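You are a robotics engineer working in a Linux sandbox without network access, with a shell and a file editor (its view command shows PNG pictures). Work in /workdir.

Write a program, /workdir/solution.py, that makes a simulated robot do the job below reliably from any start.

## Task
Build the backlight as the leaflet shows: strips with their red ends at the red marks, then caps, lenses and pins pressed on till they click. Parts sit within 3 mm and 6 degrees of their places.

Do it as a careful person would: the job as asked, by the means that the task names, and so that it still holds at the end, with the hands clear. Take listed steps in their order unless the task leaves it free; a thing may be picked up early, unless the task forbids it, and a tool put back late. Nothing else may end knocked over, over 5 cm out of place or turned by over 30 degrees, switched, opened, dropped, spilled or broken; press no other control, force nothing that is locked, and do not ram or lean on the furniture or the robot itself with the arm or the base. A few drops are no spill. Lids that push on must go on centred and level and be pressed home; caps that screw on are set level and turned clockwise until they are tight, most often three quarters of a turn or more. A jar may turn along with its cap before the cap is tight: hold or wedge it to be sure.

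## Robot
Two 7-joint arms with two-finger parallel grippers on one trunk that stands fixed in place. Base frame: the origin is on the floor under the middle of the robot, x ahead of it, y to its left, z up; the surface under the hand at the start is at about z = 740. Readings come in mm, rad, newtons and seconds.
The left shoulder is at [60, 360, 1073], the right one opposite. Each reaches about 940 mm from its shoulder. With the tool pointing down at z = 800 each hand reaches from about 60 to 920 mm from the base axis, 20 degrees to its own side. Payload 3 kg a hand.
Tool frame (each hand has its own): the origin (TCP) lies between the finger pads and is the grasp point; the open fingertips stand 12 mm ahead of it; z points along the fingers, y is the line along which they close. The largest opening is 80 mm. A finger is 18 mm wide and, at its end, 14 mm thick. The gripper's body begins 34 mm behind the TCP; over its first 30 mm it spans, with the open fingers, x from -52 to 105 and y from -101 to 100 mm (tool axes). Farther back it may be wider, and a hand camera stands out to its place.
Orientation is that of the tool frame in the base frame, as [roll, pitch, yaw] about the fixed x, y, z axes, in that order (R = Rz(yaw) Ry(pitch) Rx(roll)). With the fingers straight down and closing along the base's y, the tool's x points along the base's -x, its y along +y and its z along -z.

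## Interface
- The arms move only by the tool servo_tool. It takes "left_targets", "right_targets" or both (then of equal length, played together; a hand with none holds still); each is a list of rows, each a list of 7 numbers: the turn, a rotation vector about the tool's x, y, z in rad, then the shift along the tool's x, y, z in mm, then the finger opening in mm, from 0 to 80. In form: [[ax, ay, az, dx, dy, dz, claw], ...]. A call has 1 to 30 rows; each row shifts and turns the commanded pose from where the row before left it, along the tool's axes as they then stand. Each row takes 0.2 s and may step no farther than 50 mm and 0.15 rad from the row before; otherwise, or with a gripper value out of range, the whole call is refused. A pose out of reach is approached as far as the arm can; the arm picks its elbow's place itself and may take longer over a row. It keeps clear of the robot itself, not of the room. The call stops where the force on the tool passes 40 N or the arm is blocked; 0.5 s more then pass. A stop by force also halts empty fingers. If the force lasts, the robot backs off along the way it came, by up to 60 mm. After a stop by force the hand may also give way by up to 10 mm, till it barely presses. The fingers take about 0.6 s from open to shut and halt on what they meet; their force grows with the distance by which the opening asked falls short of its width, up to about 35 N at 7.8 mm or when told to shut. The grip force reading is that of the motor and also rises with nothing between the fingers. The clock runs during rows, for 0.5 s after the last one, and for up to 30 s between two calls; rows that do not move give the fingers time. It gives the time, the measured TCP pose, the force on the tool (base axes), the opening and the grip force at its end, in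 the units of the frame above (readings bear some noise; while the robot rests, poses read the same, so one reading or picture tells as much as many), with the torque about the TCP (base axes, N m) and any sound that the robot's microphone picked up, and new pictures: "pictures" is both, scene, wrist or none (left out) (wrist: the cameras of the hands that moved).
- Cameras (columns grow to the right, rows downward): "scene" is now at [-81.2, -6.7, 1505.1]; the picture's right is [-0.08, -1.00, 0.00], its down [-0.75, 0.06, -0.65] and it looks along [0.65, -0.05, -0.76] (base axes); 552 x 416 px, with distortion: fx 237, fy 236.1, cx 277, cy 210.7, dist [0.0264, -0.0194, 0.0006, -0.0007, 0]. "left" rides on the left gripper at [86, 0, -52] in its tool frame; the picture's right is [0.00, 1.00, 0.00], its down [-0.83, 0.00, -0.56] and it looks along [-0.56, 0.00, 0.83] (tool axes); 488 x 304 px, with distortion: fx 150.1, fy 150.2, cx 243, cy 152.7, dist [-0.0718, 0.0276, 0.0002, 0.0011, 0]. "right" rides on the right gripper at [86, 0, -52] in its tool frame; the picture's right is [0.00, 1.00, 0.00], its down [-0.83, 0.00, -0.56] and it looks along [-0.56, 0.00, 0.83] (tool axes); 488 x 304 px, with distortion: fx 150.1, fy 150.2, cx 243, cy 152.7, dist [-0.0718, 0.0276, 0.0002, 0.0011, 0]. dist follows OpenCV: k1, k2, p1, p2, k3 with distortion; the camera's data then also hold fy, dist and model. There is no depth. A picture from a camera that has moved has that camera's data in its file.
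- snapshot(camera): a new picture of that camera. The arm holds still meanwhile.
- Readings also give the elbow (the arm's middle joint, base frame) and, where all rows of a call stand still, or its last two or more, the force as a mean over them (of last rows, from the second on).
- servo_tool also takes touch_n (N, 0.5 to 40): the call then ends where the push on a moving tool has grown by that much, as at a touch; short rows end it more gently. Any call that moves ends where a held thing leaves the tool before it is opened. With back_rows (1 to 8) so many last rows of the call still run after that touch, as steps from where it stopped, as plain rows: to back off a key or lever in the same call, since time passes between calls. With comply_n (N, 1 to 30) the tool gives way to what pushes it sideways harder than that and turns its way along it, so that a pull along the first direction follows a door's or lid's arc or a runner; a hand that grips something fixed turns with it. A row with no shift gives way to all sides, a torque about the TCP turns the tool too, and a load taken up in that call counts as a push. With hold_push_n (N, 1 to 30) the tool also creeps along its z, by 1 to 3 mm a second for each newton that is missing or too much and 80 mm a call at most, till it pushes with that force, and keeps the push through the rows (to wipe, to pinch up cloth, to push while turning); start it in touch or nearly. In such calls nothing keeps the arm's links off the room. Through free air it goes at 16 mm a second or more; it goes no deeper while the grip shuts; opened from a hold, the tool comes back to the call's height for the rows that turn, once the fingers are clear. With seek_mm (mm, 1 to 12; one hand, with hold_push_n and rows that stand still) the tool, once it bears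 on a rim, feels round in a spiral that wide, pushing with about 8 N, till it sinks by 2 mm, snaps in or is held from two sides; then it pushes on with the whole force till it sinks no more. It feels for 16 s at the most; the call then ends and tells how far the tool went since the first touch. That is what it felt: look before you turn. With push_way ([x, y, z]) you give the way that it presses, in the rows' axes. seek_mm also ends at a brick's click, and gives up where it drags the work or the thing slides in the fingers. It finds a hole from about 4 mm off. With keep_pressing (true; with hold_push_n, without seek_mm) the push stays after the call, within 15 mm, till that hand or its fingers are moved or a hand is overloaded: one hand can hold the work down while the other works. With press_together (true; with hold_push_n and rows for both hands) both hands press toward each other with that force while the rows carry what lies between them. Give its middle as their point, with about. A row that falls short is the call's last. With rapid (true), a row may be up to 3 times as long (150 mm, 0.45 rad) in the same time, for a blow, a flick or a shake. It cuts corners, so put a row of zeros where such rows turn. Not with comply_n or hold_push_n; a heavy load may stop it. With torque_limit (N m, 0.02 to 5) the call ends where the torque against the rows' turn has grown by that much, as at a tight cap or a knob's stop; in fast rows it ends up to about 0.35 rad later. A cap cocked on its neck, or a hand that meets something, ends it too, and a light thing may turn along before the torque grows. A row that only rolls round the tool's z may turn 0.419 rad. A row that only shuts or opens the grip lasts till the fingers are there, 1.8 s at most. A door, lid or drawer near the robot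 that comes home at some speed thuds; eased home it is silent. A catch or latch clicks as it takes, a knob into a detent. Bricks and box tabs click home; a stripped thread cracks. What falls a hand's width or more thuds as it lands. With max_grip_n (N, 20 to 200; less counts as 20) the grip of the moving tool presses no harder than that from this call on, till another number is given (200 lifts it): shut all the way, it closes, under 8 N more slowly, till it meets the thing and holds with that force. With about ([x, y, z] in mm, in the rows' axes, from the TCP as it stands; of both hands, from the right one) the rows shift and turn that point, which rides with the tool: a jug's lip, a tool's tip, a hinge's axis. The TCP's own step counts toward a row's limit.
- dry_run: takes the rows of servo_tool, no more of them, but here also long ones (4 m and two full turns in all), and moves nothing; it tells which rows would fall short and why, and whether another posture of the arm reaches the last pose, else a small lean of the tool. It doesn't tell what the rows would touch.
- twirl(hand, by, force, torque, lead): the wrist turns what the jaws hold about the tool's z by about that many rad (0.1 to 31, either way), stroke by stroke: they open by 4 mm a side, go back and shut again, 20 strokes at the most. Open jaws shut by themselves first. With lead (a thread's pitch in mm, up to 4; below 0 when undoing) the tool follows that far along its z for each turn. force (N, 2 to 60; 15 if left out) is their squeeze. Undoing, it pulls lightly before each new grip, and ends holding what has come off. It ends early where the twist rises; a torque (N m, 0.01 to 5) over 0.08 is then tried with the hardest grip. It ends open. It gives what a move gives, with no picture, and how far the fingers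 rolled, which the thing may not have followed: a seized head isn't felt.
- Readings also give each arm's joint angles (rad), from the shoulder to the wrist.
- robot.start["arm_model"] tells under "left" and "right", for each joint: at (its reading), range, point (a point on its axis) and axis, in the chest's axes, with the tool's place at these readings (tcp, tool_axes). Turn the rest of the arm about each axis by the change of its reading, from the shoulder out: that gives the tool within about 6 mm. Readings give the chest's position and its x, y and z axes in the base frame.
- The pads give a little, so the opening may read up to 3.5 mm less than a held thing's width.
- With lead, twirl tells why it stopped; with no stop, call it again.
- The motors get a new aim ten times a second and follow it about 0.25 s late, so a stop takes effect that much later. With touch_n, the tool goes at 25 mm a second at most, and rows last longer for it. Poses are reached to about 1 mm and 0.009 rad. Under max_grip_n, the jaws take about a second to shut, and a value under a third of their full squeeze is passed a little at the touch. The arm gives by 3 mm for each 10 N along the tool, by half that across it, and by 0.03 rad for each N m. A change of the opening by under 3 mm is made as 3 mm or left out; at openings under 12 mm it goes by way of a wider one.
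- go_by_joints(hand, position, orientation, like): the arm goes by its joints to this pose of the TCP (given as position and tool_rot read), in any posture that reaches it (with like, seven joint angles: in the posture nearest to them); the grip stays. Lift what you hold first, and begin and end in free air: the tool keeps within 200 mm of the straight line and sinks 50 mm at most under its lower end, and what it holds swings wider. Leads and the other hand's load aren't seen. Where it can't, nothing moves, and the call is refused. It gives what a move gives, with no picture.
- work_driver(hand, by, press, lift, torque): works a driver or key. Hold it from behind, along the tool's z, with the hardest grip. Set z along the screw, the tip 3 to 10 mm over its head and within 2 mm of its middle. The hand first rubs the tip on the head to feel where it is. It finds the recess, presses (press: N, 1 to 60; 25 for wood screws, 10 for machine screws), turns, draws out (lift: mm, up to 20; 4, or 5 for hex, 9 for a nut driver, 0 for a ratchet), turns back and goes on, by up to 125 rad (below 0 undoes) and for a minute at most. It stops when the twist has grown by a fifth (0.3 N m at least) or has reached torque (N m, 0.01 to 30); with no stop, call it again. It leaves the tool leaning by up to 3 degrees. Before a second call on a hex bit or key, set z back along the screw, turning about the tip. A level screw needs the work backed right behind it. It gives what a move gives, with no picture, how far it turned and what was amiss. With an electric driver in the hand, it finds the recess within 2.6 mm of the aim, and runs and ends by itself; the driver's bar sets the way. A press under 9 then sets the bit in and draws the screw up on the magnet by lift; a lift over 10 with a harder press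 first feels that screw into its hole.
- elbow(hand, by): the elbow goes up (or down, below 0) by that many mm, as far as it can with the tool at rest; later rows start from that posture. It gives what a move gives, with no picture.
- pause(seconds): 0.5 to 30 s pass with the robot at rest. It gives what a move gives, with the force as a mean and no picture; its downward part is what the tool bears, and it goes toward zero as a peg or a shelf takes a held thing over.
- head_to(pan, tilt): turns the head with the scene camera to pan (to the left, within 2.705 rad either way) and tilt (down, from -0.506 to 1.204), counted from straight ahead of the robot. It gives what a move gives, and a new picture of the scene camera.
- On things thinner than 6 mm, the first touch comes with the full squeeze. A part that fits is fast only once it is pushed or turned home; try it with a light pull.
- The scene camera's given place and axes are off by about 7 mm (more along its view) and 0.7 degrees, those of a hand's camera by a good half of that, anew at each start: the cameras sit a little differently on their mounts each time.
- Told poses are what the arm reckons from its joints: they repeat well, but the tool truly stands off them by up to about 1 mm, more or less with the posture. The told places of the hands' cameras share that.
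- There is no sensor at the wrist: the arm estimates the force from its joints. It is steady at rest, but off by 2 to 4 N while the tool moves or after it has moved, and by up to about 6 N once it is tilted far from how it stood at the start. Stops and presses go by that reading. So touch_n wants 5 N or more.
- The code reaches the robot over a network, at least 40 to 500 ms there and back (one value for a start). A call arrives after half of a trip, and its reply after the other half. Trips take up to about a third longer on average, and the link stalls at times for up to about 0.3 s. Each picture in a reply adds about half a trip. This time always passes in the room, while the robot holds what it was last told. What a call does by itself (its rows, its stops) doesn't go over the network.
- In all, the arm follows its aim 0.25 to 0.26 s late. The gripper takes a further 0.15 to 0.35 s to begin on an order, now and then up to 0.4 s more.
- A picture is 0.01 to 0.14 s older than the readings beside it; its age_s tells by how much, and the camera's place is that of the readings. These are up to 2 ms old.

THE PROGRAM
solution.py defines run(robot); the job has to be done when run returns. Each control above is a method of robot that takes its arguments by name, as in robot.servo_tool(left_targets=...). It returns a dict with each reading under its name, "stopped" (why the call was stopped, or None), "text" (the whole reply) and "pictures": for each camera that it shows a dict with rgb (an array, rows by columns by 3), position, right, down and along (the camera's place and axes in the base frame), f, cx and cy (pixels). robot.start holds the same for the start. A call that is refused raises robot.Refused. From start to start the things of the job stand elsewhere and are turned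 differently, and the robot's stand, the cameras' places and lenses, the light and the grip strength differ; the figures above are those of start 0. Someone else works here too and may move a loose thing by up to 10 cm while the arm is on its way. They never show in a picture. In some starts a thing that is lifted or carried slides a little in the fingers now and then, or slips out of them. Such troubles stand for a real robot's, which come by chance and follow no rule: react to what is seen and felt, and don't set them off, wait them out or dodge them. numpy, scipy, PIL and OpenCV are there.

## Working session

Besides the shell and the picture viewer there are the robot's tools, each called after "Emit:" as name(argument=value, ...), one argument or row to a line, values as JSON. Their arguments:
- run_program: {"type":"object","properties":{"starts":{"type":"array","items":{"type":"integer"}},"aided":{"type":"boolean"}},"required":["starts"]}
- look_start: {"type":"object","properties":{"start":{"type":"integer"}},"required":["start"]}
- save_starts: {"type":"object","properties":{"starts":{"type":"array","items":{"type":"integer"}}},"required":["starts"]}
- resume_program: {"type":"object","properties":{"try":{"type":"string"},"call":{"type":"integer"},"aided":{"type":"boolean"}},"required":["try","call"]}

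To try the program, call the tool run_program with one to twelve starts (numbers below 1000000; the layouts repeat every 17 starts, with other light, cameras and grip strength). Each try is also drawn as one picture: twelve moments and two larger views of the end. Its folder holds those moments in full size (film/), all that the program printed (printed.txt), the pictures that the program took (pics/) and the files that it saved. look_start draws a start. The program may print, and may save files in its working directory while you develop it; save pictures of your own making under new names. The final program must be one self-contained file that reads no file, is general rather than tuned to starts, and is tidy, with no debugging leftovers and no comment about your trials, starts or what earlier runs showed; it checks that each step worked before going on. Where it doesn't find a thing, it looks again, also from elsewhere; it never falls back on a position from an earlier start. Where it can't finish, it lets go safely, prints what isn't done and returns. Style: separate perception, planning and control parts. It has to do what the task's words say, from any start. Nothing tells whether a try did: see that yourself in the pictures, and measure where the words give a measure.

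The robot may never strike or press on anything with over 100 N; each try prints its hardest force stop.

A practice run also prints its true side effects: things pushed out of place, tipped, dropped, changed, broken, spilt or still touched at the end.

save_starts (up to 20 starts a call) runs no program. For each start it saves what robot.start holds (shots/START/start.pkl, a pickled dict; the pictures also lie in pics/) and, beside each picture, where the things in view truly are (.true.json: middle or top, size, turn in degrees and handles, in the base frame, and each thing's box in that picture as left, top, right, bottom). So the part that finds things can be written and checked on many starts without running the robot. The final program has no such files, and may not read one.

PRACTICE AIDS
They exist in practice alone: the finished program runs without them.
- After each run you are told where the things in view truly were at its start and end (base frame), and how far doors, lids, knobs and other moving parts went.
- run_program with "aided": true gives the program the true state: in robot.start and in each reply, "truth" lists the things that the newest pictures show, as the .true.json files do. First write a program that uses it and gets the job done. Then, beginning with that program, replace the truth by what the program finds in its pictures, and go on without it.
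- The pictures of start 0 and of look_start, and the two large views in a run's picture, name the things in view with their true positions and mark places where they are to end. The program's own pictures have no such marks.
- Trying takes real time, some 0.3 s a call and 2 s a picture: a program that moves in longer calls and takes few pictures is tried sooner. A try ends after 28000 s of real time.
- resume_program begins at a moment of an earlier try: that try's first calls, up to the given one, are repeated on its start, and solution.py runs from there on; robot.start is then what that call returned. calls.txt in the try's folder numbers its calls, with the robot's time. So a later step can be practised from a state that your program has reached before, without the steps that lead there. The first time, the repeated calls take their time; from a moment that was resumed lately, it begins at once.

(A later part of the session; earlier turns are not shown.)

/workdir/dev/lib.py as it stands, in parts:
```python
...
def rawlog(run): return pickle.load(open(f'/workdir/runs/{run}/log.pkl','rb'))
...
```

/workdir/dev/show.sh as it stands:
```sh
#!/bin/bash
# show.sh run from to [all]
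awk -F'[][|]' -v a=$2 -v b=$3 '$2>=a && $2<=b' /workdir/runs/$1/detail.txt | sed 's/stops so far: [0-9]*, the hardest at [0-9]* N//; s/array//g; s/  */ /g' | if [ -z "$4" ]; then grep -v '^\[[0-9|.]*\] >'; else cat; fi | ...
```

```bash
cd /workdir && cat src/d_arm.py src/c3_planner.py
```

```text
# =============================================================================
# Control
# =============================================================================

class Setback(Exception):
    """A step did not work; the job takes stock and tries again."""


@dataclass(frozen=True)
class Fitting:
    """How a load is felt into its place, in tries that lie stride apart.

    It has found the way in once force has sunk it to entry above the place,
    or by give below a touch close to that.  push then presses it home.
    """
    entry: float
    force: float
    stride: float
    give: float = np.inf
    push: float = 0.0


ON_STUDS = Fitting(2.0, 9, 0.9)
IN_HOLDER = Fitting(3.8, 5, 1.4)
ON_SEAT = {CAP: Fitting(3.0, 13, 1.2, push=27), LENS: Fitting(2.2, 13, 1.2, push=27),
           PIN: Fitting(4.8, 14, 1.2, give=0.45, push=21)}


@dataclass
class Load:
    """What a hand holds: a strip (part None) or a part, with its frame in the tool's."""
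    part: Part
    hold: Frame
    transfer: Transfer

    @property
    def points(self):
        return self.hold(np.vstack(self.part.kind.pieces if self.part else STRIP_PIECES))


class Arm:
    """One arm: turns routes of poses into rows and keeps its latest readings."""

    LONGEST_ROW = 47.0
    WIDEST_TURN = 0.14
    SETTLING_ROWS = 3
    PRESS_STEP, GIVE_SIDEWAYS, OUTWARD_CREEP = 2.0, 0.08, 0.08
    SEARCH = ((0, 0), (1, 0), (-1, 0), (0, 1), (0, -1), (2, 0), (-2, 0), (1, 1), (-1, -1), (1, -1), (-1, 1))

    def __init__(self, robot, side):
        self.robot, self.side = robot, side
        self.optics, self.reach = Optics(), Reach(robot.start, side)
        self.reading = robot.start
        self.claw = min(self.opening, 80.0)
        self.load = None
        self.clicked = False
        self._start_afresh()

    @property
    def tool(self):
        turn = Rotation.from_euler("xyz", self.reading[f"{self.side}_tool_rot"])
        return Frame(self.reading[f"{self.side}_position"], turn.as_matrix())

    @property
    def opening(self):
        return float(self.reading[f"{self.side}_opening"])

    @property
    def force(self):
        return vec(*self.reading[f"{self.side}_contact_force"])

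    @property
    def stands(self):
        """Where the tool is, as against where it was sent."""
        return Pose.near(self.tool, self.pose.yaw)

    @property
    def load_points(self):
        return self.load.points if self.load else np.zeros((0, 3))

    def _start_afresh(self):
        """After a stop, the next rows start from where the tool stands."""
        self.aim = self.tool
        roll = self.reach.mirror * self.reading[f"{self.side}_joint angles"][6]
        self.pose = Pose.near(self.aim, self.reach.outward(self.aim.origin) + roll)

    def move(self, *route, claw=None, pace=LONGEST_ROW, rest=0, pictures=None, **options):
        """Follows the route and then rests for some rows; returns why it stopped, or None."""
        self.claw = self.claw if claw is None else float(np.clip(claw, 0, 80))
        steps, here = [], self.pose
        for goal in route:
            if not np.allclose([*goal.position, goal.yaw, goal.lean], [*here.position, here.yaw, here.lean],
                               rtol=0, atol=1e-4):
                steps += here.steps_to(goal, pace, self.WIDEST_TURN)
                here = goal
        steps += [None] * max(rest, not steps)
        for first in range(0, len(steps), 30):
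            rows = []
            for pose in steps[first:first + 30]:
                row = Frame() if pose is None else self.aim.inverse() @ pose.frame
                rows.append([*Rotation.from_matrix(row.axes).as_rotvec().tolist(), *row.origin.tolist(), self.claw])
                if pose is not None:
                    self.aim, self.pose = pose.frame, pose
            if pictures and first + 30 >= len(steps):
                options["pictures"] = pictures
            self.reading = self.robot.servo_tool(**{f"{self.side}_targets": rows}, **options)
            stopped = self.reading["stopped"] or ("out of reach" if "out of reach" in self.reading["text"] else None)
            heard = str(self.reading.get("heard"))
            self.clicked = (self.clicked or "snap" in heard or "click" in heard) and "pop" not in heard
            if stopped:
                self._start_afresh()
            if self.load and self.opening < 3:
                self.load = None
                raise Setback(f"the {self.side} hand lost its load")
            if stopped:
                return stopped
        return None

    def travel(self, route, **options):
        """Follows a route through free air and makes sure that the tool has arrived."""
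        for _ in range(3):
            if len(route) > 1 and self.reach.swivel(self.tool, self.reading[f"{self.side}_elbow"]) > 25 * DEG:
                self.reading = self.robot.elbow(hand=self.side, by=300)
            stopped = self.move(*route, rest=self.SETTLING_ROWS, **options)
            if stopped and stopped != "out of reach":
                raise Setback(f"the {self.side} arm stopped on its way: {stopped}")
            miss = route[-1].frame.inverse() @ self.tool
            if np.linalg.norm(miss.origin) < 2.5 and Rotation.from_matrix(miss.axes).magnitude() < 0.025:
                return
            if np.linalg.norm(miss.origin) > 25:
                break
            self.move(rest=self.SETTLING_ROWS)
            self._start_afresh()
            route = route[-1:]
        raise Setback(f"the {self.side} arm did not arrive")

    def look(self, route, **options):
        """Follows a route and returns the hand camera's view from its end."""
        self.travel(route, pictures="wrist", **options)
        pictures = self.reading["pictures"]
        if self.side not in pictures:
            pictures = self.robot.snapshot(camera=self.side)["pictures"]
        return View(pictures[self.side], self.optics, self.tool, self.opening, self.load_points)

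    def rise(self, height):
        """Goes straight up, out of any touch."""
        self.move(self.pose.raised(height), pace=20, rest=self.SETTLING_ROWS)
        self._start_afresh()

    def lower(self, goal, beyond=0.0):
        """Goes down to the goal, or that far beyond it, unless it touches first.

        The way is corrected by what the tool now stands off its aim, and ends
        in a straight descent.  Returns how far above the goal the tool ends.
        """
        stands = self.stands
        aim = Pose(goal.position + self.pose.position - stands.position,
                   goal.yaw + self.pose.yaw - stands.yaw, goal.lean + self.pose.lean - stands.lean)
        above = aim.raised(0.7 * max(0.0, self.pose.position[2] - aim.position[2]))
        stopped = self.move(above, aim.raised(-beyond), pace=4, rest=1, touch_n=6)
        # The force reading drifts while the tool moves, so an early stop is tried once more.
        if stopped and self.height_over(goal) > 3:
            self.move(self.pose.raised(-self.height_over(goal) - beyond), pace=3, rest=1, touch_n=6)
        return self.height_over(goal)

    def height_over(self, pose):
        return self.tool.origin[2] - pose.position[2]

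    def take(self, part, transfer):
        """From above the pick, goes down and shuts the fingers on a part or a strip."""
        if self.lower(transfer.pick, transfer.spare) > 2:
            raise Setback("the fingers met something on their way down")
        hold = Frame(self.tool.inverse()(transfer.pick.position) * (1, 0, 1)) @ transfer.hold
        self.move(claw=0, rest=2)
        if self.opening < 3 or transfer.seating and not -4.5 < self.opening - transfer.width < 1:
            self.release(transfer.opening)
            raise Setback("the fingers did not find what was seen")
        self.load = Load(part, hold, transfer)

    def release(self, opening):
        self.load = None
        self.move(claw=opening, rest=1)
        self.rise(30)

    def press(self, force, floor):
        """From a touch, presses straight down until it clicks, the push has that force or the tool is at floor.

        The arm tends outward as it presses, so it is held back and gives way to what it feels from the side.
        """
        inward = -self.OUTWARD_CREEP * heading(self.reach.outward(self.pose.position))
        for _ in range(14):
            if self.clicked or self.force[2] >= force or self.height_over(floor) < 0:
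                return
            aside = self.GIVE_SIDEWAYS * self.force * (1, 1, 0)
            if self.move(self.pose.moved(self.PRESS_STEP * (inward - UP) + aside)):
                return

    def ease_off(self):
        """Takes back the push."""
        self.move(self.stands, pace=8, rest=1)

    def drag(self, start, end):
        """From above start, sets the fingertips on a part and draws it along."""
        self.lower(start, beyond=4)
        self.move(self.pose.moved(end.position - start.position), pace=4, rest=1, hold_push_n=6)
        self.rise(30)

    def feel_in(self, put, fitting):
        """Sets the load down at put and round about it; returns the pose at which it went in, or None."""
        self.clicked = False
        for x, y in self.SEARCH:
            goal = put.moved(fitting.stride * rotation(0, 0, put.yaw) @ vec(x, y, 0))
            touch = min(self.lower(goal, beyond=1), fitting.entry + 2)
            sunk = goal.raised(max(fitting.entry, touch - fitting.give))
            self.press(fitting.force, sunk)
            if self.clicked or self.height_over(sunk) < 0:
                return goal
            self.ease_off()
            self.rise(6)
        return None


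@dataclass
class Transfer:
    """How a thing is taken, how the tool will lean at the put, and whether that is at a seat.

    hold is the thing's frame in the tool's; spare is how much deeper than pick
    the fingers should go if they find room.
    """
    side: str
    pick: Pose
    hold: Frame
    width: float
    opening: float
    put_lean: float
    seating: bool = True
    spare: float = 0.0


class Planner:
    """Chooses poses and routes that the arms can reach and that touch nothing."""

    YAWS = np.arange(0, 360, 15) * DEG
    LEAN_RANGE = (-50 * DEG, 35 * DEG)
    LEAN_OVER_HOLDER = 41 * DEG
    TRAVEL_HEIGHT = 46.0
    DETOUR_COST = 5.0
    PARKING = vec(380, 520, 220)
    STATIONS = ((690, 420), (660, 120), (420, 120), (430, 420))

    def __init__(self, scene, arms, without=None):
        self.scene, self.arms, self.without = scene, arms, without
        self.relief = Relief(scene.table, scene.pieces(without))
        self._hole_costs = {}

    def _turn_cost(self, side, yaw):
        pose = self.arms[side].pose
        return 0.2 * abs(yaw - pose.yaw) + (apart(pose.position, self.parking(side).position) < 20)

    def _pose(self, side, grip, target, yaw, lean):
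        return Pose.placing(grip, target, self.arms[side].reach.wound(target, yaw), lean)

    def _effort(self, side, pose, opening, width=None):
        reach = self.arms[side].reach
        strain = reach.strain(pose)
        across = (-reach.mirror * pose.frame([(0, 0, 0), (0, 0, -250)])[:, 1]).max()
        trespass = max(0.0, across - 120) / 100 + max(0.0, across - 280) / 20
        return strain + trespass + crowding(self.relief, pose, opening, width) if np.isfinite(strain) else strain

    # Ways and views

    def route(self, side, goal, load):
        """A safe way from where an arm stands to the goal, with load's points in its hand, or None."""
        arm = self.arms[side]
        points = np.vstack([BODY_POINTS, finger_points(round(arm.opening))[::3], load])

        def lifted(pose):
            return pose.raised(max(0.0, self.scene.table + self.TRAVEL_HEIGHT - pose.frame(points)[:, 2].min()))

        def safe(way):
            steps = [step for a, b in zip(way, way[1:]) for step in a.steps_to(b, 15, 0.1)]
            return all(arm.reach.strain(step, 1) < np.inf and self.relief.clears(step.frame(points), 6, 1.5)
                       for step in steps)

        ends = [lifted(arm.pose), lifted(goal)]
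        for radii, leaning, rise in itertools.product(((900,), (640,), (540, 500), (450,)), (1, 0), (0, 70, 160)):
            first, last = (arm.reach.within(end, *radii).raised(rise) for end in ends)
            vias = [first, lifted(replace(first, lean=leaning * first.lean)),
                    lifted(replace(last, lean=leaning * last.lean)), last]
            way = [ends[0], *vias, ends[1]]
            if safe(way):
                return way + [goal]
        return None

    def parking(self, side):
        """Where an arm is out of the other one's way."""
        return Pose(self.PARKING * (1, self.arms[side].reach.mirror, 1) + self.scene.table * UP, 0.0)

    def stations(self, side, turn):
        """Poses that overlook an arm's half of the table; each turn has other ones."""
        mirror = self.arms[side].reach.mirror
        shift, yaw = (55 * heading(2.4 * turn), 25 * DEG * np.sin(2 * turn)) if turn else (np.zeros(3), 0.0)
        poses = [self._pose(side, CAMERA, vec(x, mirror * y, self.scene.table + 280) + shift, mirror * yaw, -18 * DEG)
                 for x, y in self.STATIONS]
        choices = [[self.arms[side].reach.within(pose, radius) for radius in (900, 680, 640, 600)] for pose in poses]
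        usable = [[pose for pose in choice if self._effort(side, pose, 40) < np.inf] for choice in choices]
        return [choice[0] for choice in usable if choice]

    def look(self, side, target, distance, slant=0.0, yaws=YAWS):
        """The cost and the pose of a clear view of a point, from about that distance and angle off the vertical."""
        def ray(yaw, off):
            return heading(yaw) * np.sin(slant + off) - UP * np.cos(slant + off)

        def pose(yaw, off, aside, length):
            return self._pose(side, CAMERA, target - length * ray(yaw, off), yaw, slant + off + aside - CAMERA_TILT)

        def further_cost(choice):
            sight_line = target - np.arange(22, choice[3], 3)[:, None] * ray(*choice[:2])
            return self._effort(side, pose(*choice).raised(-12), 40) if self.relief.clears(sight_line, 3, 0) else np.inf

        candidates = [(self._turn_cost(side, self.arms[side].reach.wound(target, yaw)) + abs(off) / 8
                       + abs(aside - 12) / 20 + further * 4, (yaw, off * DEG, aside * DEG, distance * (1 + further)))
                      for yaw in yaws for off in (0, -12, 12, 24, 36) for aside in (0, 12, 24)
                      for further in (0, 0.2, 0.5)]
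        cost, choice = cheapest(candidates, further_cost)
        return cost, choice and pose(*choice)

    def calibration_looks(self, side):
        """Views of the chassis from several sides and distances."""
        chassis, reach = self.scene.chassis, self.arms[side].reach
        looks = [self.look(side, chassis((x, 0, FLOOR_HEIGHT)), distance, slant * DEG,
                           reach.outward(chassis.origin) + (reach.mirror * turn + vec(0, -15, 15)) * DEG)
                 for x, distance, slant, turn in ((0, 270, 4, 0), (-70, 170, 0, 45), (-70, 150, 24, 0),
< truncated lines 336-349 >
...                for cost, place in self.bench(self.scene.chassis.origin, 60)]
        return cheapest(poses, lambda pose: self._effort(side, pose.raised(1), 0))[1]

    # Strips

    @staticmethod
    def _strip_grips():
        """The cost of each way of holding a strip, with its frame in the tool's, its width and the bite it lacks."""
        for turn, lean in itertools.product(vec(0, 180, 90, -90) * DEG, vec(0, -10, 10, -20, 20) * DEG):
            across = abs(np.sin(turn)) < 0.5
            if across:
                for offset, spare in itertools.product((0, -18, 18, -45, 45, -64, 64, -100, 100, 125), (0, 1.5, 3)):
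                    tool = Pose(vec(offset, 0, 7.5 + spare), turn, lean)
                    yield (abs(lean) * 7 + abs(offset) / 30 + spare ** 2 * (0.6 + abs(offset) / 60),
                           tool.frame.inverse(), 2 * STRIP_HALF[1], spare)
            for spare in (0, 2):
                tool = Pose.placing(FINGER_TIP * UP, vec(PLUG[0], 0, 1 + spare + FINGER_HALF_WIDTH * abs(np.sin(lean))),
                                    turn, lean)
                yield (abs(lean) * 14 + 6 + spare, tool.frame.inverse(),
                       2 * PLUG_HALF_WIDTH if across else PLUG_SPAN[1] - PLUG_SPAN[0], spare)

    def strip_transfer(self, strip):
        """The best way to take a strip, by its edges or its plug, that is to be laid on a bare rib, or None."""
        def further_cost(choice):
            side, hold, width, opening, _ = choice
            effort = self._effort(side, self.laying(side, hold, strip), opening, width)
            return effort + self.rib(side, hold, width)[0] if np.isfinite(effort) else effort

        _, choice = cheapest([(cost + gap_cost, (side, hold, width, width + 2 * gap, spare))
                              for side in self.arms for cost, hold, width, spare in self._strip_grips()
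                              for gap_cost, gap in ((0, 7), (2, 3.5))], further_cost)
        if choice is None:
            return None
        side, hold, width, opening, spare = choice
        pick = self.laying(side, hold, strip)
        return Transfer(side, pick, hold, width, opening, pick.lean, spare=spare)

    def laying(self, side, hold, place):
        """The pose that brings a strip, held like that, to a place, as nearly as a level closing line allows."""
        tool = place @ hold.inverse()
        pose = Pose.near(tool, self.arms[side].reach.wound(tool.origin, bearing(tool.axes[:, 1]) - np.pi / 2))
        grip = hold.inverse()(FINGER_TIP * UP) * (1, 0, 0)
        return Pose.placing(hold(grip), place(grip), pose.yaw, pose.lean)

    def rib(self, side, hold, width):
        """The cost of the best bare rib for a strip held like that, and its seat with the tool's pose.

        Far ribs come first, so that no strip is carried over a laid one.
        """
        chassis, rack = self.scene.chassis, self.scene.furniture.get("rack", self.scene.chassis)
        face = grid(np.arange(-STRIP_HALF[0], STRIP_HALF[0], 3), (-STRIP_HALF[1] - 2, STRIP_HALF[1] + 2), 0)
        seats = sorted((seat for seat in self.scene.open_seats(None)
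                        if self.relief.clears(chassis(seat.point + face.reshape(-1, 3)), 0, 1)),
                       key=lambda seat: -apart(chassis(seat.point), rack.origin))
        candidates = [(0.5 * rank, (seat, self.laying(side, hold, chassis @ Frame(seat.point))))
                      for rank, seat in enumerate(seats)]
        return cheapest(candidates, lambda pair: 1.5 * self._effort(side, pair[1], width + 6, width))

    # Caps, lenses and pins

    def part_transfer(self, part):
        """The best way to bring a part to a seat, or else one step nearer to that, or None.

        What lies in the chassis is hard to make out, so it is not seated straight away.
        """
        doubtful = part.upright and self.scene.over_chassis(part.centre)
        cost, transfer = (np.inf, None) if doubtful else self._transfer(part, True)
        if cost > self.DETOUR_COST:
            detour_cost, detour = self._transfer(part, False)
            if detour:
                detour_cost += self.place(detour.side, part, detour.hold, detour.put_lean)[0]
            if detour_cost + self.DETOUR_COST < cost:
                return detour
        return transfer

    def _handlings(self, part, advance):
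        """The cost, yaw, pick lean and put lean of each way of handling a part.

        To advance is to seat an upright part, to stand up a lying one and to
        lay down an inverted one; else the part is only moved to a better place.
        """
        level = part.upright or part.inverted
        if part.upright or not advance:
            for yaw, lean in itertools.product(self.YAWS, (0, -10, 10, -20, 20, -30, 30)):
                skew = 0.0 if level else 3 * abs(np.sin(2 * yaw)) + 2 * abs(np.sin(yaw))
                yield abs(lean) / 8 + skew, yaw + part.yaw * (not level), lean * DEG, lean * DEG
            return
        turns = (itertools.product(self.YAWS, (np.pi / 2, -np.pi / 2)) if level
                 else [(part.yaw, part.tilt), (part.yaw + np.pi, -part.tilt)])
        low, high = self.LEAN_RANGE
        for (yaw, turn), lean in itertools.product(turns, np.linspace(low, high, 18)):
            put_lean = np.clip(lean + turn, low, self.LEAN_OVER_HOLDER if part.kind is PIN else high)
            short = abs(lean + turn - put_lean) / DEG
            if short < (6 if part.kind is PIN else 11):
                yield short / 4 + abs(lean + put_lean) / (30 * DEG), yaw, lean, put_lean

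    @staticmethod
    def _grips(part, yaw, lean, put_lean, seating):
        """The cost of some points of the tool at which a part's centre may be held, each with the width between the pads."""
        turn = Frame(axes=Pose(np.zeros(3), yaw, lean).frame.axes.T @ part.frame.axes)
        hoops = turn(part.kind.hoops)
        put = Part.at(part.kind, Pose(np.zeros(3), 0, put_lean).frame @ turn)
        grips = []
        for x in (0, -1.5, 1.5, -3, 3, -5, 5, -7, 7):
            points = hoops[abs(hoops[:, 0] + x) < FINGER_HALF_WIDTH + 1]
            low, high = points[:, 1].min(), points[:, 1].max()
            contacts = [points[abs(points[:, 1] - extreme) < 0.13] for extreme in (low, high)]
            column = []
            for z in np.arange(6, 15, 0.5):
                grip = vec(x, -(low + high) / 2, z)
                bite = min(pad_margin(grip + contact).max() for contact in contacts)
                room = part.clearance + tip_height(grip, lean)
                drop = max(0.0, 0.5 - put.clearance - tip_height(grip, put_lean))
                if bite > 1.8 and room > (1.3 if seating else 0.45) and drop < 5:
                    column.append((0.6 * max(0, 5 + 1.5 * seating - bite) + 0.03 * x * x + 0.1 * abs(room - 3)
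                                   + 0.6 * max(0, 1.5 - room) + 0.4 * drop, grip, round(high - low)))
            grips += [min(column, key=lambda entry: entry[0]), column[-1]] if column else []
        return grips

    def _transfer(self, part, advance):
        seating = advance and part.upright
        level = part.upright or part.inverted
        grips = functools.lru_cache(None)(lambda *angles: self._grips(part, *angles, seating))
        seat_cost = functools.lru_cache(None)(lambda side, lean, *grip: self.seat(side, part.kind, vec(*grip), lean)[0])
        candidates = []
        for side, (cost, yaw, lean, put_lean) in itertools.product(self.arms, self._handlings(part, advance)):
            rough = self._pose(side, vec(0, 0, 10), part.centre, yaw, lean)
            if np.isfinite(self.arms[side].reach.strain(rough, 1)):
                if advance and part.kind is PIN and not seating:
                    cost += self._hole_cost(side, put_lean)
                candidates += [(cost + grip_cost + gap_cost + self._turn_cost(side, rough.yaw),
                                (side, yaw, lean, put_lean, grip, width, width + 2 * gap))
                               for grip_cost, grip, width in grips(0.0 if level else yaw, lean, put_lean)
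                               for gap_cost, gap in ((0, 6), (1, 4), (3, 2.5))]

        def further_cost(choice):
            side, yaw, lean, put_lean, grip, width, opening = choice
            effort = self._effort(side, self._pose(side, grip, part.centre, yaw, lean), opening, width)
            return effort + seat_cost(side, put_lean, *grip) if seating and np.isfinite(effort) else effort

        cost, choice = cheapest(candidates, further_cost)
        if choice is None:
            return cost, None
        side, yaw, lean, put_lean, grip, width, opening = choice
        pick = self._pose(side, grip, part.centre, yaw, lean)
        return cost, Transfer(side, pick, pick.frame.inverse() @ part.frame, width, opening, put_lean, seating)

    def drag(self, part):
        """How the shut fingertips, set on top of a part, can draw it into the open: the side and both poses, or None."""
        floor, top = part.centre[2] - part.clearance, part.centre + part.clearance * UP
        grip, hoops = (FINGER_TIP + 1 - part.clearance) * UP, part.frame(part.kind.hoops)
        yaws = self.scene.chassis.yaw + self.YAWS
        openings = [round(np.ptp(hoops @ heading(yaw + np.pi / 2))) + 14 for yaw in yaws[:12]]
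        shifts = []
        for direction, length in itertools.product(yaws, (10, 18, 28, 40)):
            path = part.centre + np.arange(4, length + 1, 2)[:, None] * heading(direction)
            if self.relief.under(path, round(part.kind.radius - 2)).max() < floor + 2.5:
                room = min(crowding(self.relief, Pose.placing(grip, path[-1], yaw), opening)
                           for yaw, opening in zip(yaws, openings))
                shifts.append((min(room + length / 15, 12 - length / 15), path[-1] - part.centre))
        touches = [(np.hypot(x, y) / 6, side, self._pose(side, vec(x, y, FINGER_TIP), top, yaw, 0.0))
                   for side in self.arms for yaw in yaws for x in (0, -5, 5, -9, 9) for y in (0, -9, 9, -14, 14)]
        touches = [(cost + self._effort(side, pose, 0), side, pose) for cost, side, pose in touches]
        candidates = [(cost + shift_cost, (side, pose, pose.moved(shift)))
                      for cost, side, pose in touches for shift_cost, shift in shifts]
        return cheapest(candidates, lambda choice: max(self._effort(choice[0], step, 0)
                                                       for step in choice[1].steps_to(choice[2], 6, 1)))[1]

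    def _effort_over(self, side, place, yaw, lean):
        """A rough measure for handling a part at a place."""
        return self._effort(side, self._pose(side, FINGER_TIP * UP, place + 8 * UP, yaw, lean), 30)

    def _hole_cost(self, side, lean):
        if (side, lean) not in self._hole_costs:
            self._hole_costs[side, lean] = min((self._effort_over(side, hole, yaw, lean)
                                                for hole in self.scene.free_holes() for yaw in self.YAWS), default=np.inf)
        return self._hole_costs[side, lean]

    def seat(self, side, kind, grip, lean, seats=None):
        """The cost of the best open seat for a part held like that, and that seat with the tool's pose."""
        chassis = self.scene.chassis
        seats = seats or [seat for seat in self.scene.open_seats(kind)
                          if self.scene.is_free(chassis(seat.point), kind, self.without)]
        candidates = []
        for seat, yaw in itertools.product(seats, self.YAWS):
            pose = self._pose(side, grip, chassis(seat.point), yaw, lean)
            poor_view = (abs(chassis.inverse()(pose.frame(CAMERA))[:2]) - (90, 50)).clip(0).sum() / 60
            candidates.append((poor_view + self._turn_cost(side, pose.yaw), (seat, pose)))
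        return cheapest(candidates, lambda pair: 1.5 * self._effort(side, pair[1], round(2 * kind.radius + 8)))

    def over_seat(self, side, seat):
        """A pose with the fingertips on top of a seat's part, or None."""
        choices = [self.seat(side, seat.kind, (FINGER_TIP + seat.kind.half_height) * UP, lean * DEG, [seat])[1]
                   for lean in (0, 15, -15)]
        return next((choice[1] for choice in choices if choice), None)

    @staticmethod
    def pressing(pose, top):
        """The pose, turned like another, in which the lowest edge of the fingertips touches a point."""
        edge = vec(np.clip(pose.lean / (5 * DEG), -1, 1) * (FINGER_HALF_WIDTH - 1), 0, FINGER_TIP)
        return Pose.placing(edge, top, pose.yaw, pose.lean)

    def place(self, side, part, hold, lean):
        """The cost of the place from which a part is best taken on, and that place with the tool's pose.

        An upright pin goes into a hole of the holder, all else onto the table.
        """
        put = Part.at(part.kind, Pose(np.zeros(3), 0, lean).frame @ hold)
        height = max(put.clearance, 0.5 - tip_height(hold.origin, lean))
        places = ([(0.0, hole) for hole in self.scene.free_holes()] if part.kind is PIN and put.upright
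                  else self.bench(part.centre))
        low, high = self.LEAN_RANGE

        @functools.lru_cache(None)
        def onward_cost(taker, next_lean):
            if put.upright:
                return self.seat(taker, part.kind, vec(0, 0, 10), next_lean)[0]
            return self._hole_cost(taker, self.LEAN_OVER_HOLDER if next_lean < 0 else low) if part.kind is PIN else 0.0

        @functools.lru_cache(None)
        def next_cost(index, top_toward):
            if put.upright:
                ways = itertools.product(self.YAWS[::3], (0.0, -10 * DEG))
            elif put.inverted:
                ways = itertools.product(self.YAWS[::3], (low, high))
            else:
                ways = [(top_toward, low), (top_toward + np.pi, high)]
            return min(onward_cost(taker, way[1]) + 2 * (taker != side) + self._effort_over(taker, places[index][1], *way)
                       for way in ways for taker in self.arms)

        def pose_at(index, yaw):
            pose = self._pose(side, hold.origin, places[index][1] + height * UP, yaw, lean)
            if part.kind is PIN and put.upright:
                return pose.moved((places[index][1] - (pose.frame @ hold)(PEG_TIP)) * (1, 1, 0))
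            return pose

        def further_cost(choice):
            index, yaw = choice
            effort = self._effort(side, pose_at(index, yaw), 32)
            top_toward = 0.0 if put.upright or put.inverted else yaw + put.yaw
            return effort + next_cost(index, top_toward) if np.isfinite(effort) else effort

        cost, choice = cheapest([(cost + 0.5 * self._turn_cost(side, self.arms[side].reach.wound(place, yaw)), (index, yaw))
                                 for index, (cost, place) in enumerate(places) for yaw in self.YAWS], further_cost)
        return cost, choice and (places[choice[0]][1], pose_at(*choice))
```

```bash
cd /workdir && W=220 dev/show.sh 017_start38 395 641 | grep -v 'ADVANCE'
```

```text
[399|849.3] examine 2 pin[440.6 119.9 746.8] t90 y0 q0.92 q [0.91, 0.93] T pin d[ 3.4 0.1 -0.8] t90 y90.0
[399|849.3] INSPECT left pin[440.6 119.9 746.8] t90 y0 q0.92 T pin d[ 3.4 0.1 -0.8] t90 y90.0
[400|855.0] examine 3 pin[440.7 119.9 746.7] t90 y0 q0.90 q [0.91, 0.94, 0.87] T pin d[ 3.3 0.1 -0.7] t90 y90.0
[401|858.4] lower left (450,120,756.3 y0 l-50) over 0.1 xy [ 0.2 -0. ] yaw -0.12 F [0.8 1.6 0.2] CLICK
[402|859.9] grip 11.3 [-1.5 0. 13.3] put lean 40
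[405|870.2] lower left (661,204,767.8 y-90 l40) over -0.2 xy [ 0.4 -0.5] yaw -0.09 F [0.1 1.3 0.4] 
[407|872.9] SET DOWN
[408|876.1] INSPECT left pin[662.1 193.5 756.3] t0 y0 q0.95 T pin d[-1.1 0.5 3.7] t0 y75.0
[409|879.0] examine 2 pin[662.2 193.2 756.8] t0 y0 q0.94 q [0.96, 0.91] T cap d[ -14.2 -131.2 2.2] t0 y-73.0
[410|881.7] lower left (662,193,766.3 y-90 l0) over -0.4 xy [0.1 0.1] yaw 0.3 F [-1.1 0.4 -0.9] 
[411|882.9] grip 11.5 [-0.1 0. 9.1] seating
[412|884.4] !! Trying again: the left hand lost its load.
[424|914.6] SURVEY 740.3 {'cha': (639, -56, -95), 'lea': (920, -12, 4), 'hol': (731, 220, 0), 'boa': (710, -474, 0), 'rac': (755, -327, 177)} strips 0 {'cap': 0, 'lens': 0, 'pin': 2} pin[ 646.5 -478.3 762.8] t0 y0 q0.61
[427|937.4] examine 2 pin[668.8 123.9 746.8] t90 y-18 q0.57 q [0.78, 0.36] T cap d[-20.8 -61.9 12.2] t0 y-73.0
[427|937.4] INSPECT left pin[668.8 123.9 746.8] t90 y-18 q0.57 T cap d[-20.8 -61.9 12.2] t0 y-73.0
[428|943.7] !! Trying again: a pin is not where it was.
[439|973.4] SURVEY 740.3 {'cha': (639, -56, -95), 'lea': (920, -16, 4), 'hol': (731, 220, 0), 'boa': (710, -474, 0), 'rac': (757, -327, 177)} strips 0 {'cap': 0, 'lens': 0, 'pin': 2}
[440|991.2] INSPECT right gone T cap d[ 23.9 187.5 6.1] t0 y171.0
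[443|1002.3] !! Trying again: a pin is not where it was.
[454|1029.4] SURVEY 740.3 {'cha': (639, -56, -95), 'lea': (920, -16, 4), 'hol': (731, 219, 0), 'boa': (710, -474, 0), 'rac': (755, -327, 177)} strips 0 {'cap': 0, 'lens': 0, 'pin': 2}
[455|1046.5] INSPECT right gone T cap d[ 33. 174.6 -5.8] t0 y171.0
[458|1057.6] !! Trying again: a pin is not where it was.
[471|1087.7] SURVEY 740.3 {'cha': (639, -56, -95), 'lea': (920, -12, 4), 'hol': (731, 220, 0), 'boa': (710, -474, 0), 'rac': (755, -327, 177)} strips 0 {'cap': 0, 'lens': 0, 'pin': 2} pin[ 659.1 -369.6 764.8] t90 y89 q0.
[474|1111.0] examine 2 pin[668.5 124.1 746.8] t90 y-17 q0.59 q [0.81, 0.36] T cap d[-20.5 -62.1 12.2] t0 y-73.0
[474|1111.0] INSPECT left pin[668.5 124.1 746.8] t90 y-17 q0.59 T cap d[-20.5 -62.1 12.2] t0 y-73.0
[476|1121.8] examine 3 pin[668.8 123.8 747.3] t90 y-17 q0.70 q [0.81, 0.36, 0.94] T cap d[-20.8 -61.8 11.7] t0 y-73.0
[477|1125.4] lower left (672,127,758.3 y-92 l0) over 0.1 xy [-0.3 -0.8] yaw 0.01 F [-2. 0.7 -1. ] 
[478|1126.8] grip 14.4 [-2.2 -2.9 11.1] put lean 0
[481|1134.7] lower left (683,362,757.9 y-90 l0) over 0.4 xy [ 1.1 -0.1] yaw 0.01 F [-0.8 0.2 1.7] 
[483|1137.6] SET DOWN
[485|1143.4] examine 2 pin[684.8 354.6 746.7] t90 y-43 q0.92 q [0.92, 0.92] T cap d[ -41.8 -309.6 12.3] t0 y-73.0
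[485|1143.4] INSPECT left pin[684.8 354.6 746.7] t90 y-43 q0.92 T cap d[ -41.8 -309.6 12.3] t0 y-73.0
[486|1148.5] examine 3 pin[684.9 354.5 746.7] t90 y-41 q0.92 q [0.92, 0.92, 0.91] T cap d[ -41.9 -309.5 12.3] t0 y-73.0
[487|1151.8] lower left (685,355,754.7 y-43 l0) over -0.3 xy [-0.2 -0.5] yaw 0.22 F [-1.1 -0.2 0.7] 
[488|1153.2] grip 11.5 [0.2 0. 7.7] put lean 0
[491|1160.7] lower left (680,360,754.5 y-15 l0) over -0.0 xy [-0.1 -0.5] yaw 0.18 F [-0.6 0.2 1.5] 
[493|1163.6] SET DOWN
[495|1170.4] examine 2 pin[679.4 359.5 746.7] t90 y-14 q0.90 q [0.88, 0.92] T cap d[ -36.4 -314.5 12.3] t0 y-73.0
[495|1170.4] INSPECT left pin[679.4 359.5 746.7] t90 y-14 q0.90 T cap d[ -36.4 -314.5 12.3] t0 y-73.0
[496|1175.7] examine 3 pin[679.3 359.2 746.6] t90 y-14 q0.75 q [0.86, 0.93, 0.47] T lens d[ -38.3 -351.2 10.4] t0 y-89.0
[497|1179.0] lower left (688,357,756.4 y-194 l35) over 0.5 xy [-0.6 -0.5] yaw 0.08 F [ 0.5 0.9 -0.6] 
[498|1180.5] grip 11.3 [-0.8 0. 13.2] put lean -50
[503|1192.4] lower left (658,237,767.4 y-120 l-50) over 4.3 xy [-0.4 -1.1] yaw 0.03 F [-2.2 -2.1 2.1] touch 
[504|1193.2] PRESS 5 7/3@4.3 xy [-0.3 -1.1] op 11.3
[507|1197.3] lower left (657,236,767.4 y-120 l-50) over -0.5 xy [ 0.1 -0.3] yaw 0.05 F [-2.4 0.3 3.7] 
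[509|1200.3] SET DOWN
[510|1202.7] INSPECT left pin[662. 242.3 756.3] t0 y0 q0.95 T cap d[ 41. -202.3 2.7] t0 y-94.0
[511|1206.0] examine 2 pin[661.8 242.2 756.7] t0 y0 q0.92 q [0.95, 0.89] T cap d[ -18.8 -197.2 2.3] t0 y-73.0
[512|1208.6] lower left (662,242,766.2 y-120 l0) over 0.1 xy [ 0. -0.4] yaw -0.13 F [-1.2 -0.3 1.1] 
[513|1209.8] grip 11.5 [0.4 0. 9.6] seating
[514|1213.1] chassis (([635.9, -60.6, 741.2]), -94.5)
[515|1215.7] lower left (603,-98,765.8 y-180 l0) over -0.4 xy [-0.2 0. ] yaw -0.23 F [-2.5 0.5 3. ] 
[521|1220.6] PRESS 21 6/4@-0.4 9/3@-0.4 13/6@-0.4 16/7@-0.5 19/6@-0.6 22/6@-0.8 xy [0.2 0. ] op 11.5
[524|1224.9] FROM ABOVE
[526|1228.3] lower left (604,-98,772.2 y-180 l-0) over -0.5 xy [-0.2 -0.1] yaw 0.0 F [-0.3 0. 0.9] 
[529|1230.8] PRESS 45 1/2@-2.6 3/2@-2.8 6/2@-3.7 xy [-0.5 -0.6] op 9.4
[531|1233.5] !! Trying again: the pin did not click.
[546|1267.5] SURVEY 740.3 {'cha': (634, -73, -95), 'lea': (920, -12, 4), 'hol': (732, 219, 1), 'boa': (710, -474, 0), 'rac': (756, -327, 177)} strips 0 {'cap': 0, 'lens': 0, 'pin': 1} pin[613.1 -94.7 750.3] t90 y63 q0.80
[548|1287.7] examine 2 pin[614.1 -94.2 750.7] t90 y54 q0.88 q [0.79, 0.97] T lens d[-39.1 27.2 6.3] t0 y-158.0
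[548|1287.7] INSPECT right pin[614.1 -94.2 750.7] t90 y54 q0.88 T lens d[-39.1 27.2 6.3] t0 y-158.0
[552|1304.6] lower left (609,-94,769.2 y-5 l0) over 0.9 xy [ 0.9 -0.2] yaw 0.01 F [-0.2 -0.1 -0.5] touch 
[554|1309.0] DRAG (609,-94,769.2 y-5 l0) (602,-54,769.2 y-5 l0)
[556|1316.5] examine 2 pin[616.7 -70.6 750.2] t90 y169 q0.78 q [0.73, 0.83] T lens d[-35.7 9.6 6.8] t0 y-158.0
[556|1316.5] INSPECT left pin[616.7 -70.6 750.2] t90 y169 q0.78 T lens d[-35.7 9.6 6.8] t0 y-158.0
[557|1322.5] examine 3 pin[616.7 -70.7 750.7] t90 y171 q0.76 q [0.73, 0.81, 0.75] T lens d[-35.7 9.7 6.3] t0 y-158.0
[559|1327.3] lower left (610,-69,758.7 y-11 l0) over 4.5 xy [ 0.6 -0.2] yaw -0.04 F [-0.3 0.9 0. ] touch 
[559|1327.3] !! Trying again: the fingers met something on their way down.
[572|1357.9] SURVEY 740.3 {'cha': (642, -66, -95), 'lea': (920, -16, 4), 'hol': (732, 218, 1), 'boa': (710, -474, 0), 'rac': (756, -327, 177)} strips 0 {'cap': 0, 'lens': 0, 'pin': 2} pin[617.4 -69.7 750.3] t90 y167 q0.8
[576|1382.0] examine 2 pin[615.5 -69.6 750.1] t90 y-9 q0.85 q [0.78, 0.92] T lens d[-34.5 8.6 6.9] t0 y-158.0
[576|1382.0] INSPECT right pin[615.5 -69.6 750.1] t90 y-9 q0.85 T lens d[-34.5 8.6 6.9] t0 y-158.0
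[577|1389.5] examine 3 pin[617.2 -70.4 751. ] t90 y171 q0.82 q [0.8, 0.86, 0.8] T lens d[-36.2 9.4 6. ] t0 y-158.0
[578|1395.4] examine 4 pin[617.1 -70.4 751.1] t90 y171 q0.82 q [0.81, 0.86, 0.8, 0.81] T lens d[-36.1 9.4 5.9] t0 y-158.0
[579|1399.1] lower right (617,-70,759.1 y171 l0) over 0.2 xy [0.1 0.5] yaw 0.12 F [0.5 0.3 2.5] CLICK
[580|1400.5] grip 11.3 [-0. 0. 8.2] put lean 0
[581|1404.7] !! Trying again: the place for the pin is not free.
[593|1436.9] SURVEY 740.3 {'cha': (546, -16, -119), 'lea': (924, -16, 4), 'hol': (732, 219, 1), 'boa': (710, -475, 0), 'rac': (755, -327, 176)} strips 0 {'cap': 0, 'lens': 4, 'pin': 0}
[597|1463.5] lower right (680,-120,755.0 y-60 l0) over 5.4 xy [0. 0.3] yaw -0.14 F [-0.4 1. 2.5] touch CLICK
[599|1466.4] SET DOWN
[602|1474.4] examine 2 pin[ 680.4 -128.4 746.7] t90 y115 q0.96 q [0.97, 0.94] T pin d[-1.4 3.4 -0.7] t90 y27.0
[602|1474.4] INSPECT right pin[ 680.4 -128.4 746.7] t90 y115 q0.96 T pin d[-1.4 3.4 -0.7] t90 y27.0
[603|1479.8] examine 3 pin[ 680.3 -128.5 746.6] t90 y115 q0.95 q [0.97, 0.95, 0.94] T lens d[-82.3 83.5 10.4] t0 y-154.0
[604|1483.0] lower right (680,-128,754.6 y-64 l0) over 0.4 xy [ 0.4 -0.1] yaw -0.11 F [-0.5 0.8 2.5] CLICK
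[605|1484.7] grip 11.5 [0.3 0. 8.4] put lean 0
[608|1496.0] lower right (680,-120,755.2 y105 l0) over -0.3 xy [0.4 0.4] yaw 0.11 F [ 0.7 -0.3 2.8] CLICK
[610|1498.8] SET DOWN
[612|1505.8] examine 2 pin[ 679.4 -119. 746.8] t90 y-74 q0.95 q [0.94, 0.96] T pin d[ 1.6 -3. -0.8] t90 y-164.0
[612|1505.8] INSPECT right pin[ 679.4 -119. 746.8] t90 y-74 q0.95 T pin d[ 1.6 -3. -0.8] t90 y-164.0
[613|1511.4] examine 3 pin[ 679.4 -119.2 746.8] t90 y-74 q0.95 q [0.94, 0.97, 0.93] T lens d[-81.4 74.2 10.2] t0 y-154.0
[614|1514.8] lower right (682,-128,756.3 y-74 l-50) over 0.2 xy [-0.2 0.4] yaw 0.01 F [-1. 0.6 5. ] CLICK
[615|1516.2] grip 11.3 [-1.9 -0. 12.8] put lean 40
[618|1526.2] lower right (653,196,767.8 y-15 l40) over -0.3 xy [-0.1 0.1] yaw 0.17 F [1. 0.1 3.9] 
[620|1529.1] SET DOWN
[621|1532.9] INSPECT right gone T cap d[ 3.7 78.8 9.7] t0 y146.0
[623|1540.2] INSPECT left pin[663. 196.7 756.3] t0 y0 q0.95 T pin d[-0. 0.3 3.7] t0 y-61.0
[624|1543.5] examine 2 pin[663.1 196.7 756.4] t0 y0 q0.91 q [0.96, 0.86] T pin d[-0.1 0.3 3.6] t0 y-61.0
[625|1546.1] lower left (663,197,765.9 y15 l0) over -0.2 xy [-0.9 0.1] yaw -0.01 F [-1.3 0. -0.3] 
[626|1547.5] grip 11.5 [-0.8 0. 9.3] seating
[628|1555.9] chassis (([546.3, -16.7, 740.7]), -119.25)
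[630|1559.3] lower left (501,-37,765.0 y-210 l0) over 4.0 xy [-0.4 0.3] yaw -0.31 F [-2.1 -0.6 -1.6] touch 
[636|1564.2] PRESS 21 4/4@4.0 7/3@4.0 11/4@3.5 13/3@3.0 17/5@2.2 15/3@-0.5! xy [-0.5 0.3] op 11.5
[639|1568.1] SEATED 20
[640|1571.3] chassis (([545.9, -17.4, 740.6]), -119.17)
[641|1576.5] !! The backlight is built.
```

```bash
cd /workdir && ls runs/017_start38 runs/017_start38/film; sed -n '/^ *57[5-9]\|^ *58[0-9]/p' runs/017_start38/calls.txt | cut -c1-200; python3 - <<'E'
import sys; sys.path.insert(0,'dev')
from lib import *
L=rawlog('017_start38')
for i in list(range(512,516))+list(range(529,560))+list(range(576,590)):
    n,k,q=L[i]
    ch=[(t['centre'],t['yaw']) for t in q.get('truth') or [] if 'chassis' in t['name']]
    print(i,n,[x for x in k if 'targets' in x],q.get('clock'),q.get('left_position'),q.get('right_position'),q.get('stopped'),q.get('heard'),ch)
E
```

```text
runs/017_start38:
calls.txt
detail.txt
film
film.png
log.pkl
pics
printed.txt
solution.py
states.pkl

runs/017_start38/film:
00_0s.png
01_54s.png
02_133s.png
03_184s.png
04_262s.png
05_366s.png
06_565s.png
07_775s.png
08_955s.png
09_1117s.png
10_1379s.png
11_1577s.png
575 1380.6 s servo_tool
576 1382.0 s servo_tool
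577 1389.5 s servo_tool
578 1395.4 s servo_tool
579 1399.1 s servo_tool
580 1400.5 s servo_tool
581 1404.7 s servo_tool
582 1407.2 s servo_tool
583 1408.0 s servo_tool
584 1412.9 s servo_tool
585 1415.8 s servo_tool
586 1418.5 s servo_tool
587 1421.0 s servo_tool
588 1423.7 s servo_tool
589 1426.1 s servo_tool
512 servo_tool ['left_targets'] 1208.6 [661.8, 241.8, 766.3] [379.6, -519.4, 961.6] None None [([634.0, -72.0, 750.0], -95.0)]
513 servo_tool ['left_targets'] 1209.8 [661.9, 241.8, 766.4] [379.6, -519.4, 961.7] None None [([634.0, -72.0, 750.0], -95.0)]
514 servo_tool ['left_targets'] 1213.1 [605.4, -93.0, 787.3] [379.7, -519.6, 961.8] None None [([634.0, -72.0, 750.0], -95.0)]
515 servo_tool ['left_targets'] 1215.7 [602.3, -98.1, 765.4] [379.6, -519.7, 961.8] None None [([634.0, -72.0, 750.0], -95.0)]
529 servo_tool ['left_targets'] 1230.8 [603.4, -98.8, 768.5] [379.5, -519.7, 961.8] None None [([634.0, -72.0, 750.0], -95.0)]
530 servo_tool ['left_targets'] 1231.8 [603.2, -98.8, 768.7] [379.6, -519.7, 961.8] None None [([634.0, -72.0, 750.0], -95.0)]
531 servo_tool ['left_targets'] 1233.5 [603.2, -98.8, 798.7] [379.6, -519.7, 961.8] None None [([634.0, -72.0, 750.0], -95.0)]
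532 servo_tool ['left_targets'] 1235.3 [603.1, -98.7, 843.5] [379.6, -519.7, 961.8] None None [([634.0, -72.0, 750.0], -95.0)]
533 servo_tool ['left_targets'] 1236.5 [549.4, -52.8, 843.5] [379.5, -519.4, 961.8] None None [([634.0, -72.0, 750.0], -95.0)]
534 servo_tool ['left_targets'] 1242.1 [739.2, 373.9, 941.7] [379.4, -519.7, 961.8] None None [([634.0, -72.0, 750.0], -95.0)]
535 servo_tool ['left_targets'] 1243.4 [739.2, 373.8, 941.7] [379.4, -519.7, 961.8] None None [([634.0, -72.0, 750.0], -95.0)]
536 servo_tool ['left_targets'] 1244.8 [740.0, 374.6, 944.9] [379.5, -519.6, 961.8] None None [([634.0, -72.0, 750.0], -95.0)]
537 servo_tool ['left_targets'] 1247.3 [691.4, 106.9, 944.8] [379.7, -519.2, 961.9] None None [([634.0, -72.0, 750.0], -95.0)]
538 servo_tool ['left_targets'] 1249.5 [530.3, 74.7, 944.4] [379.6, -519.5, 961.6] None None [([634.0, -72.0, 750.0], -95.0)]
539 servo_tool ['left_targets'] 1252.2 [539.2, 374.8, 944.9] [379.6, -519.6, 961.6] None None [([634.0, -72.0, 750.0], -95.0)]
540 servo_tool ['left_targets'] 1254.6 [378.6, 519.4, 960.7] [379.7, -519.4, 961.5] None None [([634.0, -72.0, 750.0], -95.0)]
541 servo_tool ['right_targets'] 1257.4 [379.0, 519.0, 960.6] [736.6, -427.1, 945.5] None None [([634.0, -72.0, 750.0], -95.0)]
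542 servo_tool ['right_targets'] 1259.9 [378.8, 519.3, 960.5] [706.7, -153.4, 946.6] None None [([634.0, -72.0, 750.0], -95.0)]
543 servo_tool ['right_targets'] 1261.2 [378.9, 519.3, 960.6] [706.8, -153.5, 946.6] None None [([634.0, -72.0, 750.0], -95.0)]
544 servo_tool ['right_targets'] 1262.7 [378.8, 519.3, 960.6] [708.6, -153.5, 944.2] None None [([634.0, -72.0, 750.0], -95.0)]
545 servo_tool ['right_targets'] 1264.8 [378.8, 519.2, 960.6] [530.8, -134.3, 943.8] None None [([634.0, -72.0, 750.0], -95.0)]
546 servo_tool ['right_targets'] 1267.5 [378.9, 519.1, 960.6] [541.3, -433.9, 944.0] None None [([634.0, -72.0, 750.0], -95.0)]
547 servo_tool ['right_targets'] 1283.1 [378.8, 519.1, 960.6] [671.6, -78.6, 794.7] None None [([634.0, -72.0, 750.0], -95.0)]
548 servo_tool ['right_targets'] 1287.7 [378.7, 519.2, 960.6] [636.7, -124.3, 805.9] None None [([634.0, -72.0, 750.0], -95.0)]
549 elbow [] 1294.5 [378.8, 518.9, 960.7] [636.8, -124.9, 805.9] None None [([634.0, -72.0, 750.0], -95.0)]
550 servo_tool ['right_targets'] 1297.9 [378.7, 519.4, 960.6] [381.4, -520.9, 960.7] None None [([634.0, -72.0, 750.0], -95.0)]
551 servo_tool ['left_targets'] 1302.4 [609.2, -93.6, 792.0] [381.2, -520.4, 960.2] None None [([634.0, -72.0, 750.0], -95.0)]
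552 servo_tool ['left_targets'] 1304.6 [610.0, -94.0, 770.1] [381.3, -520.4, 960.1] stopped in row 8 (left hand): the force on the tool changed by as much as was asked; the commanded pose now lies on the row's line, as far along as the tool got None [([634.0, -72.0, 750.0], -95.0)]
553 servo_tool ['left_targets'] 1307.4 [602.7, -54.2, 765.3] [381.4, -520.4, 960.2] None None [([641.0, -66.0, 750.0], -95.0)]
554 servo_tool ['left_targets'] 1309.0 [602.8, -54.2, 795.2] [381.3, -520.4, 960.2] None None [([641.0, -66.0, 750.0], -95.0)]
555 servo_tool ['left_targets'] 1312.0 [660.9, -36.2, 795.8] [381.4, -520.3, 960.2] None None [([641.0, -66.0, 750.0], -95.0)]
556 servo_tool ['left_targets'] 1316.5 [634.9, -37.9, 805.7] [381.2, -520.4, 960.2] None None [([641.0, -66.0, 750.0], -95.0)]
557 servo_tool ['left_targets'] 1322.5 [609.8, -69.6, 780.1] [381.4, -520.3, 960.2] None None [([641.0, -66.0, 750.0], -95.0)]
558 servo_tool ['left_targets'] 1326.2 [610.4, -69.3, 763.2] [381.3, -520.4, 960.2] stopped in row 7 (left hand): the force on the tool changed by as much as was asked; the commanded pose now lies on the row's line, as far along as the tool got None [([641.0, -66.0, 750.0], -95.0)]
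559 servo_tool ['left_targets'] 1327.3 [610.4, -69.5, 763.2] [381.3, -520.4, 960.2] stopped in row 3 (left hand): the force on the tool changed by as much as was asked; the commanded pose now lies on the row's line, as far along as the tool got None [([641.0, -66.0, 750.0], -95.0)]
576 servo_tool ['right_targets'] 1382.0 [380.9, 519.6, 960.2] [621.8, -32.5, 806.1] None None [([641.0, -66.0, 750.0], -95.0)]
577 servo_tool ['right_targets'] 1389.5 [380.9, 519.7, 960.2] [615.7, -69.7, 779.8] None None [([641.0, -66.0, 750.0], -95.0)]
578 servo_tool ['right_targets'] 1395.4 [380.9, 519.6, 960.2] [617.1, -70.5, 781.0] None None [([641.0, -66.0, 750.0], -95.0)]
579 servo_tool ['right_targets'] 1399.1 [380.9, 519.6, 960.2] [617.2, -69.9, 759.3] None None [([641.0, -66.0, 750.0], -95.0)]
580 servo_tool ['right_targets'] 1400.5 [380.9, 519.6, 960.2] [617.4, -69.9, 759.6] None None [([641.0, -66.0, 750.0], -95.0)]
581 servo_tool ['right_targets'] 1404.7 [380.8, 519.7, 960.2] [437.3, 42.4, 784.5] None None [([546.0, -16.0, 750.0], -119.0)]
582 servo_tool ['right_targets'] 1407.2 [380.9, 519.5, 960.2] [437.2, 42.3, 829.7] None None [([546.0, -16.0, 750.0], -119.0)]
583 servo_tool ['right_targets'] 1408.0 [380.9, 519.5, 960.2] [437.2, 42.3, 829.6] None None [([546.0, -16.0, 750.0], -119.0)]
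584 servo_tool ['right_targets'] 1412.9 [381.0, 519.5, 960.1] [378.1, -519.1, 960.8] None None [([546.0, -16.0, 750.0], -119.0)]
585 servo_tool ['left_targets'] 1415.8 [724.5, 399.0, 943.5] [378.1, -519.2, 960.7] None None [([546.0, -16.0, 750.0], -119.0)]
586 servo_tool ['left_targets'] 1418.5 [694.4, 98.1, 944.2] [378.4, -519.0, 960.7] None None [([546.0, -16.0, 750.0], -119.0)]
587 servo_tool ['left_targets'] 1421.0 [454.9, 99.1, 944.7] [378.2, -519.2, 960.7] None None [([546.0, -16.0, 750.0], -119.0)]
588 servo_tool ['left_targets'] 1423.7 [464.3, 398.8, 943.2] [378.3, -518.9, 960.7] None None [([546.0, -16.0, 750.0], -119.0)]
589 servo_tool ['left_targets'] 1426.1 [380.4, 520.0, 959.3] [378.2, -519.1, 960.7] None None [([546.0, -16.0, 750.0], -119.0)]
```

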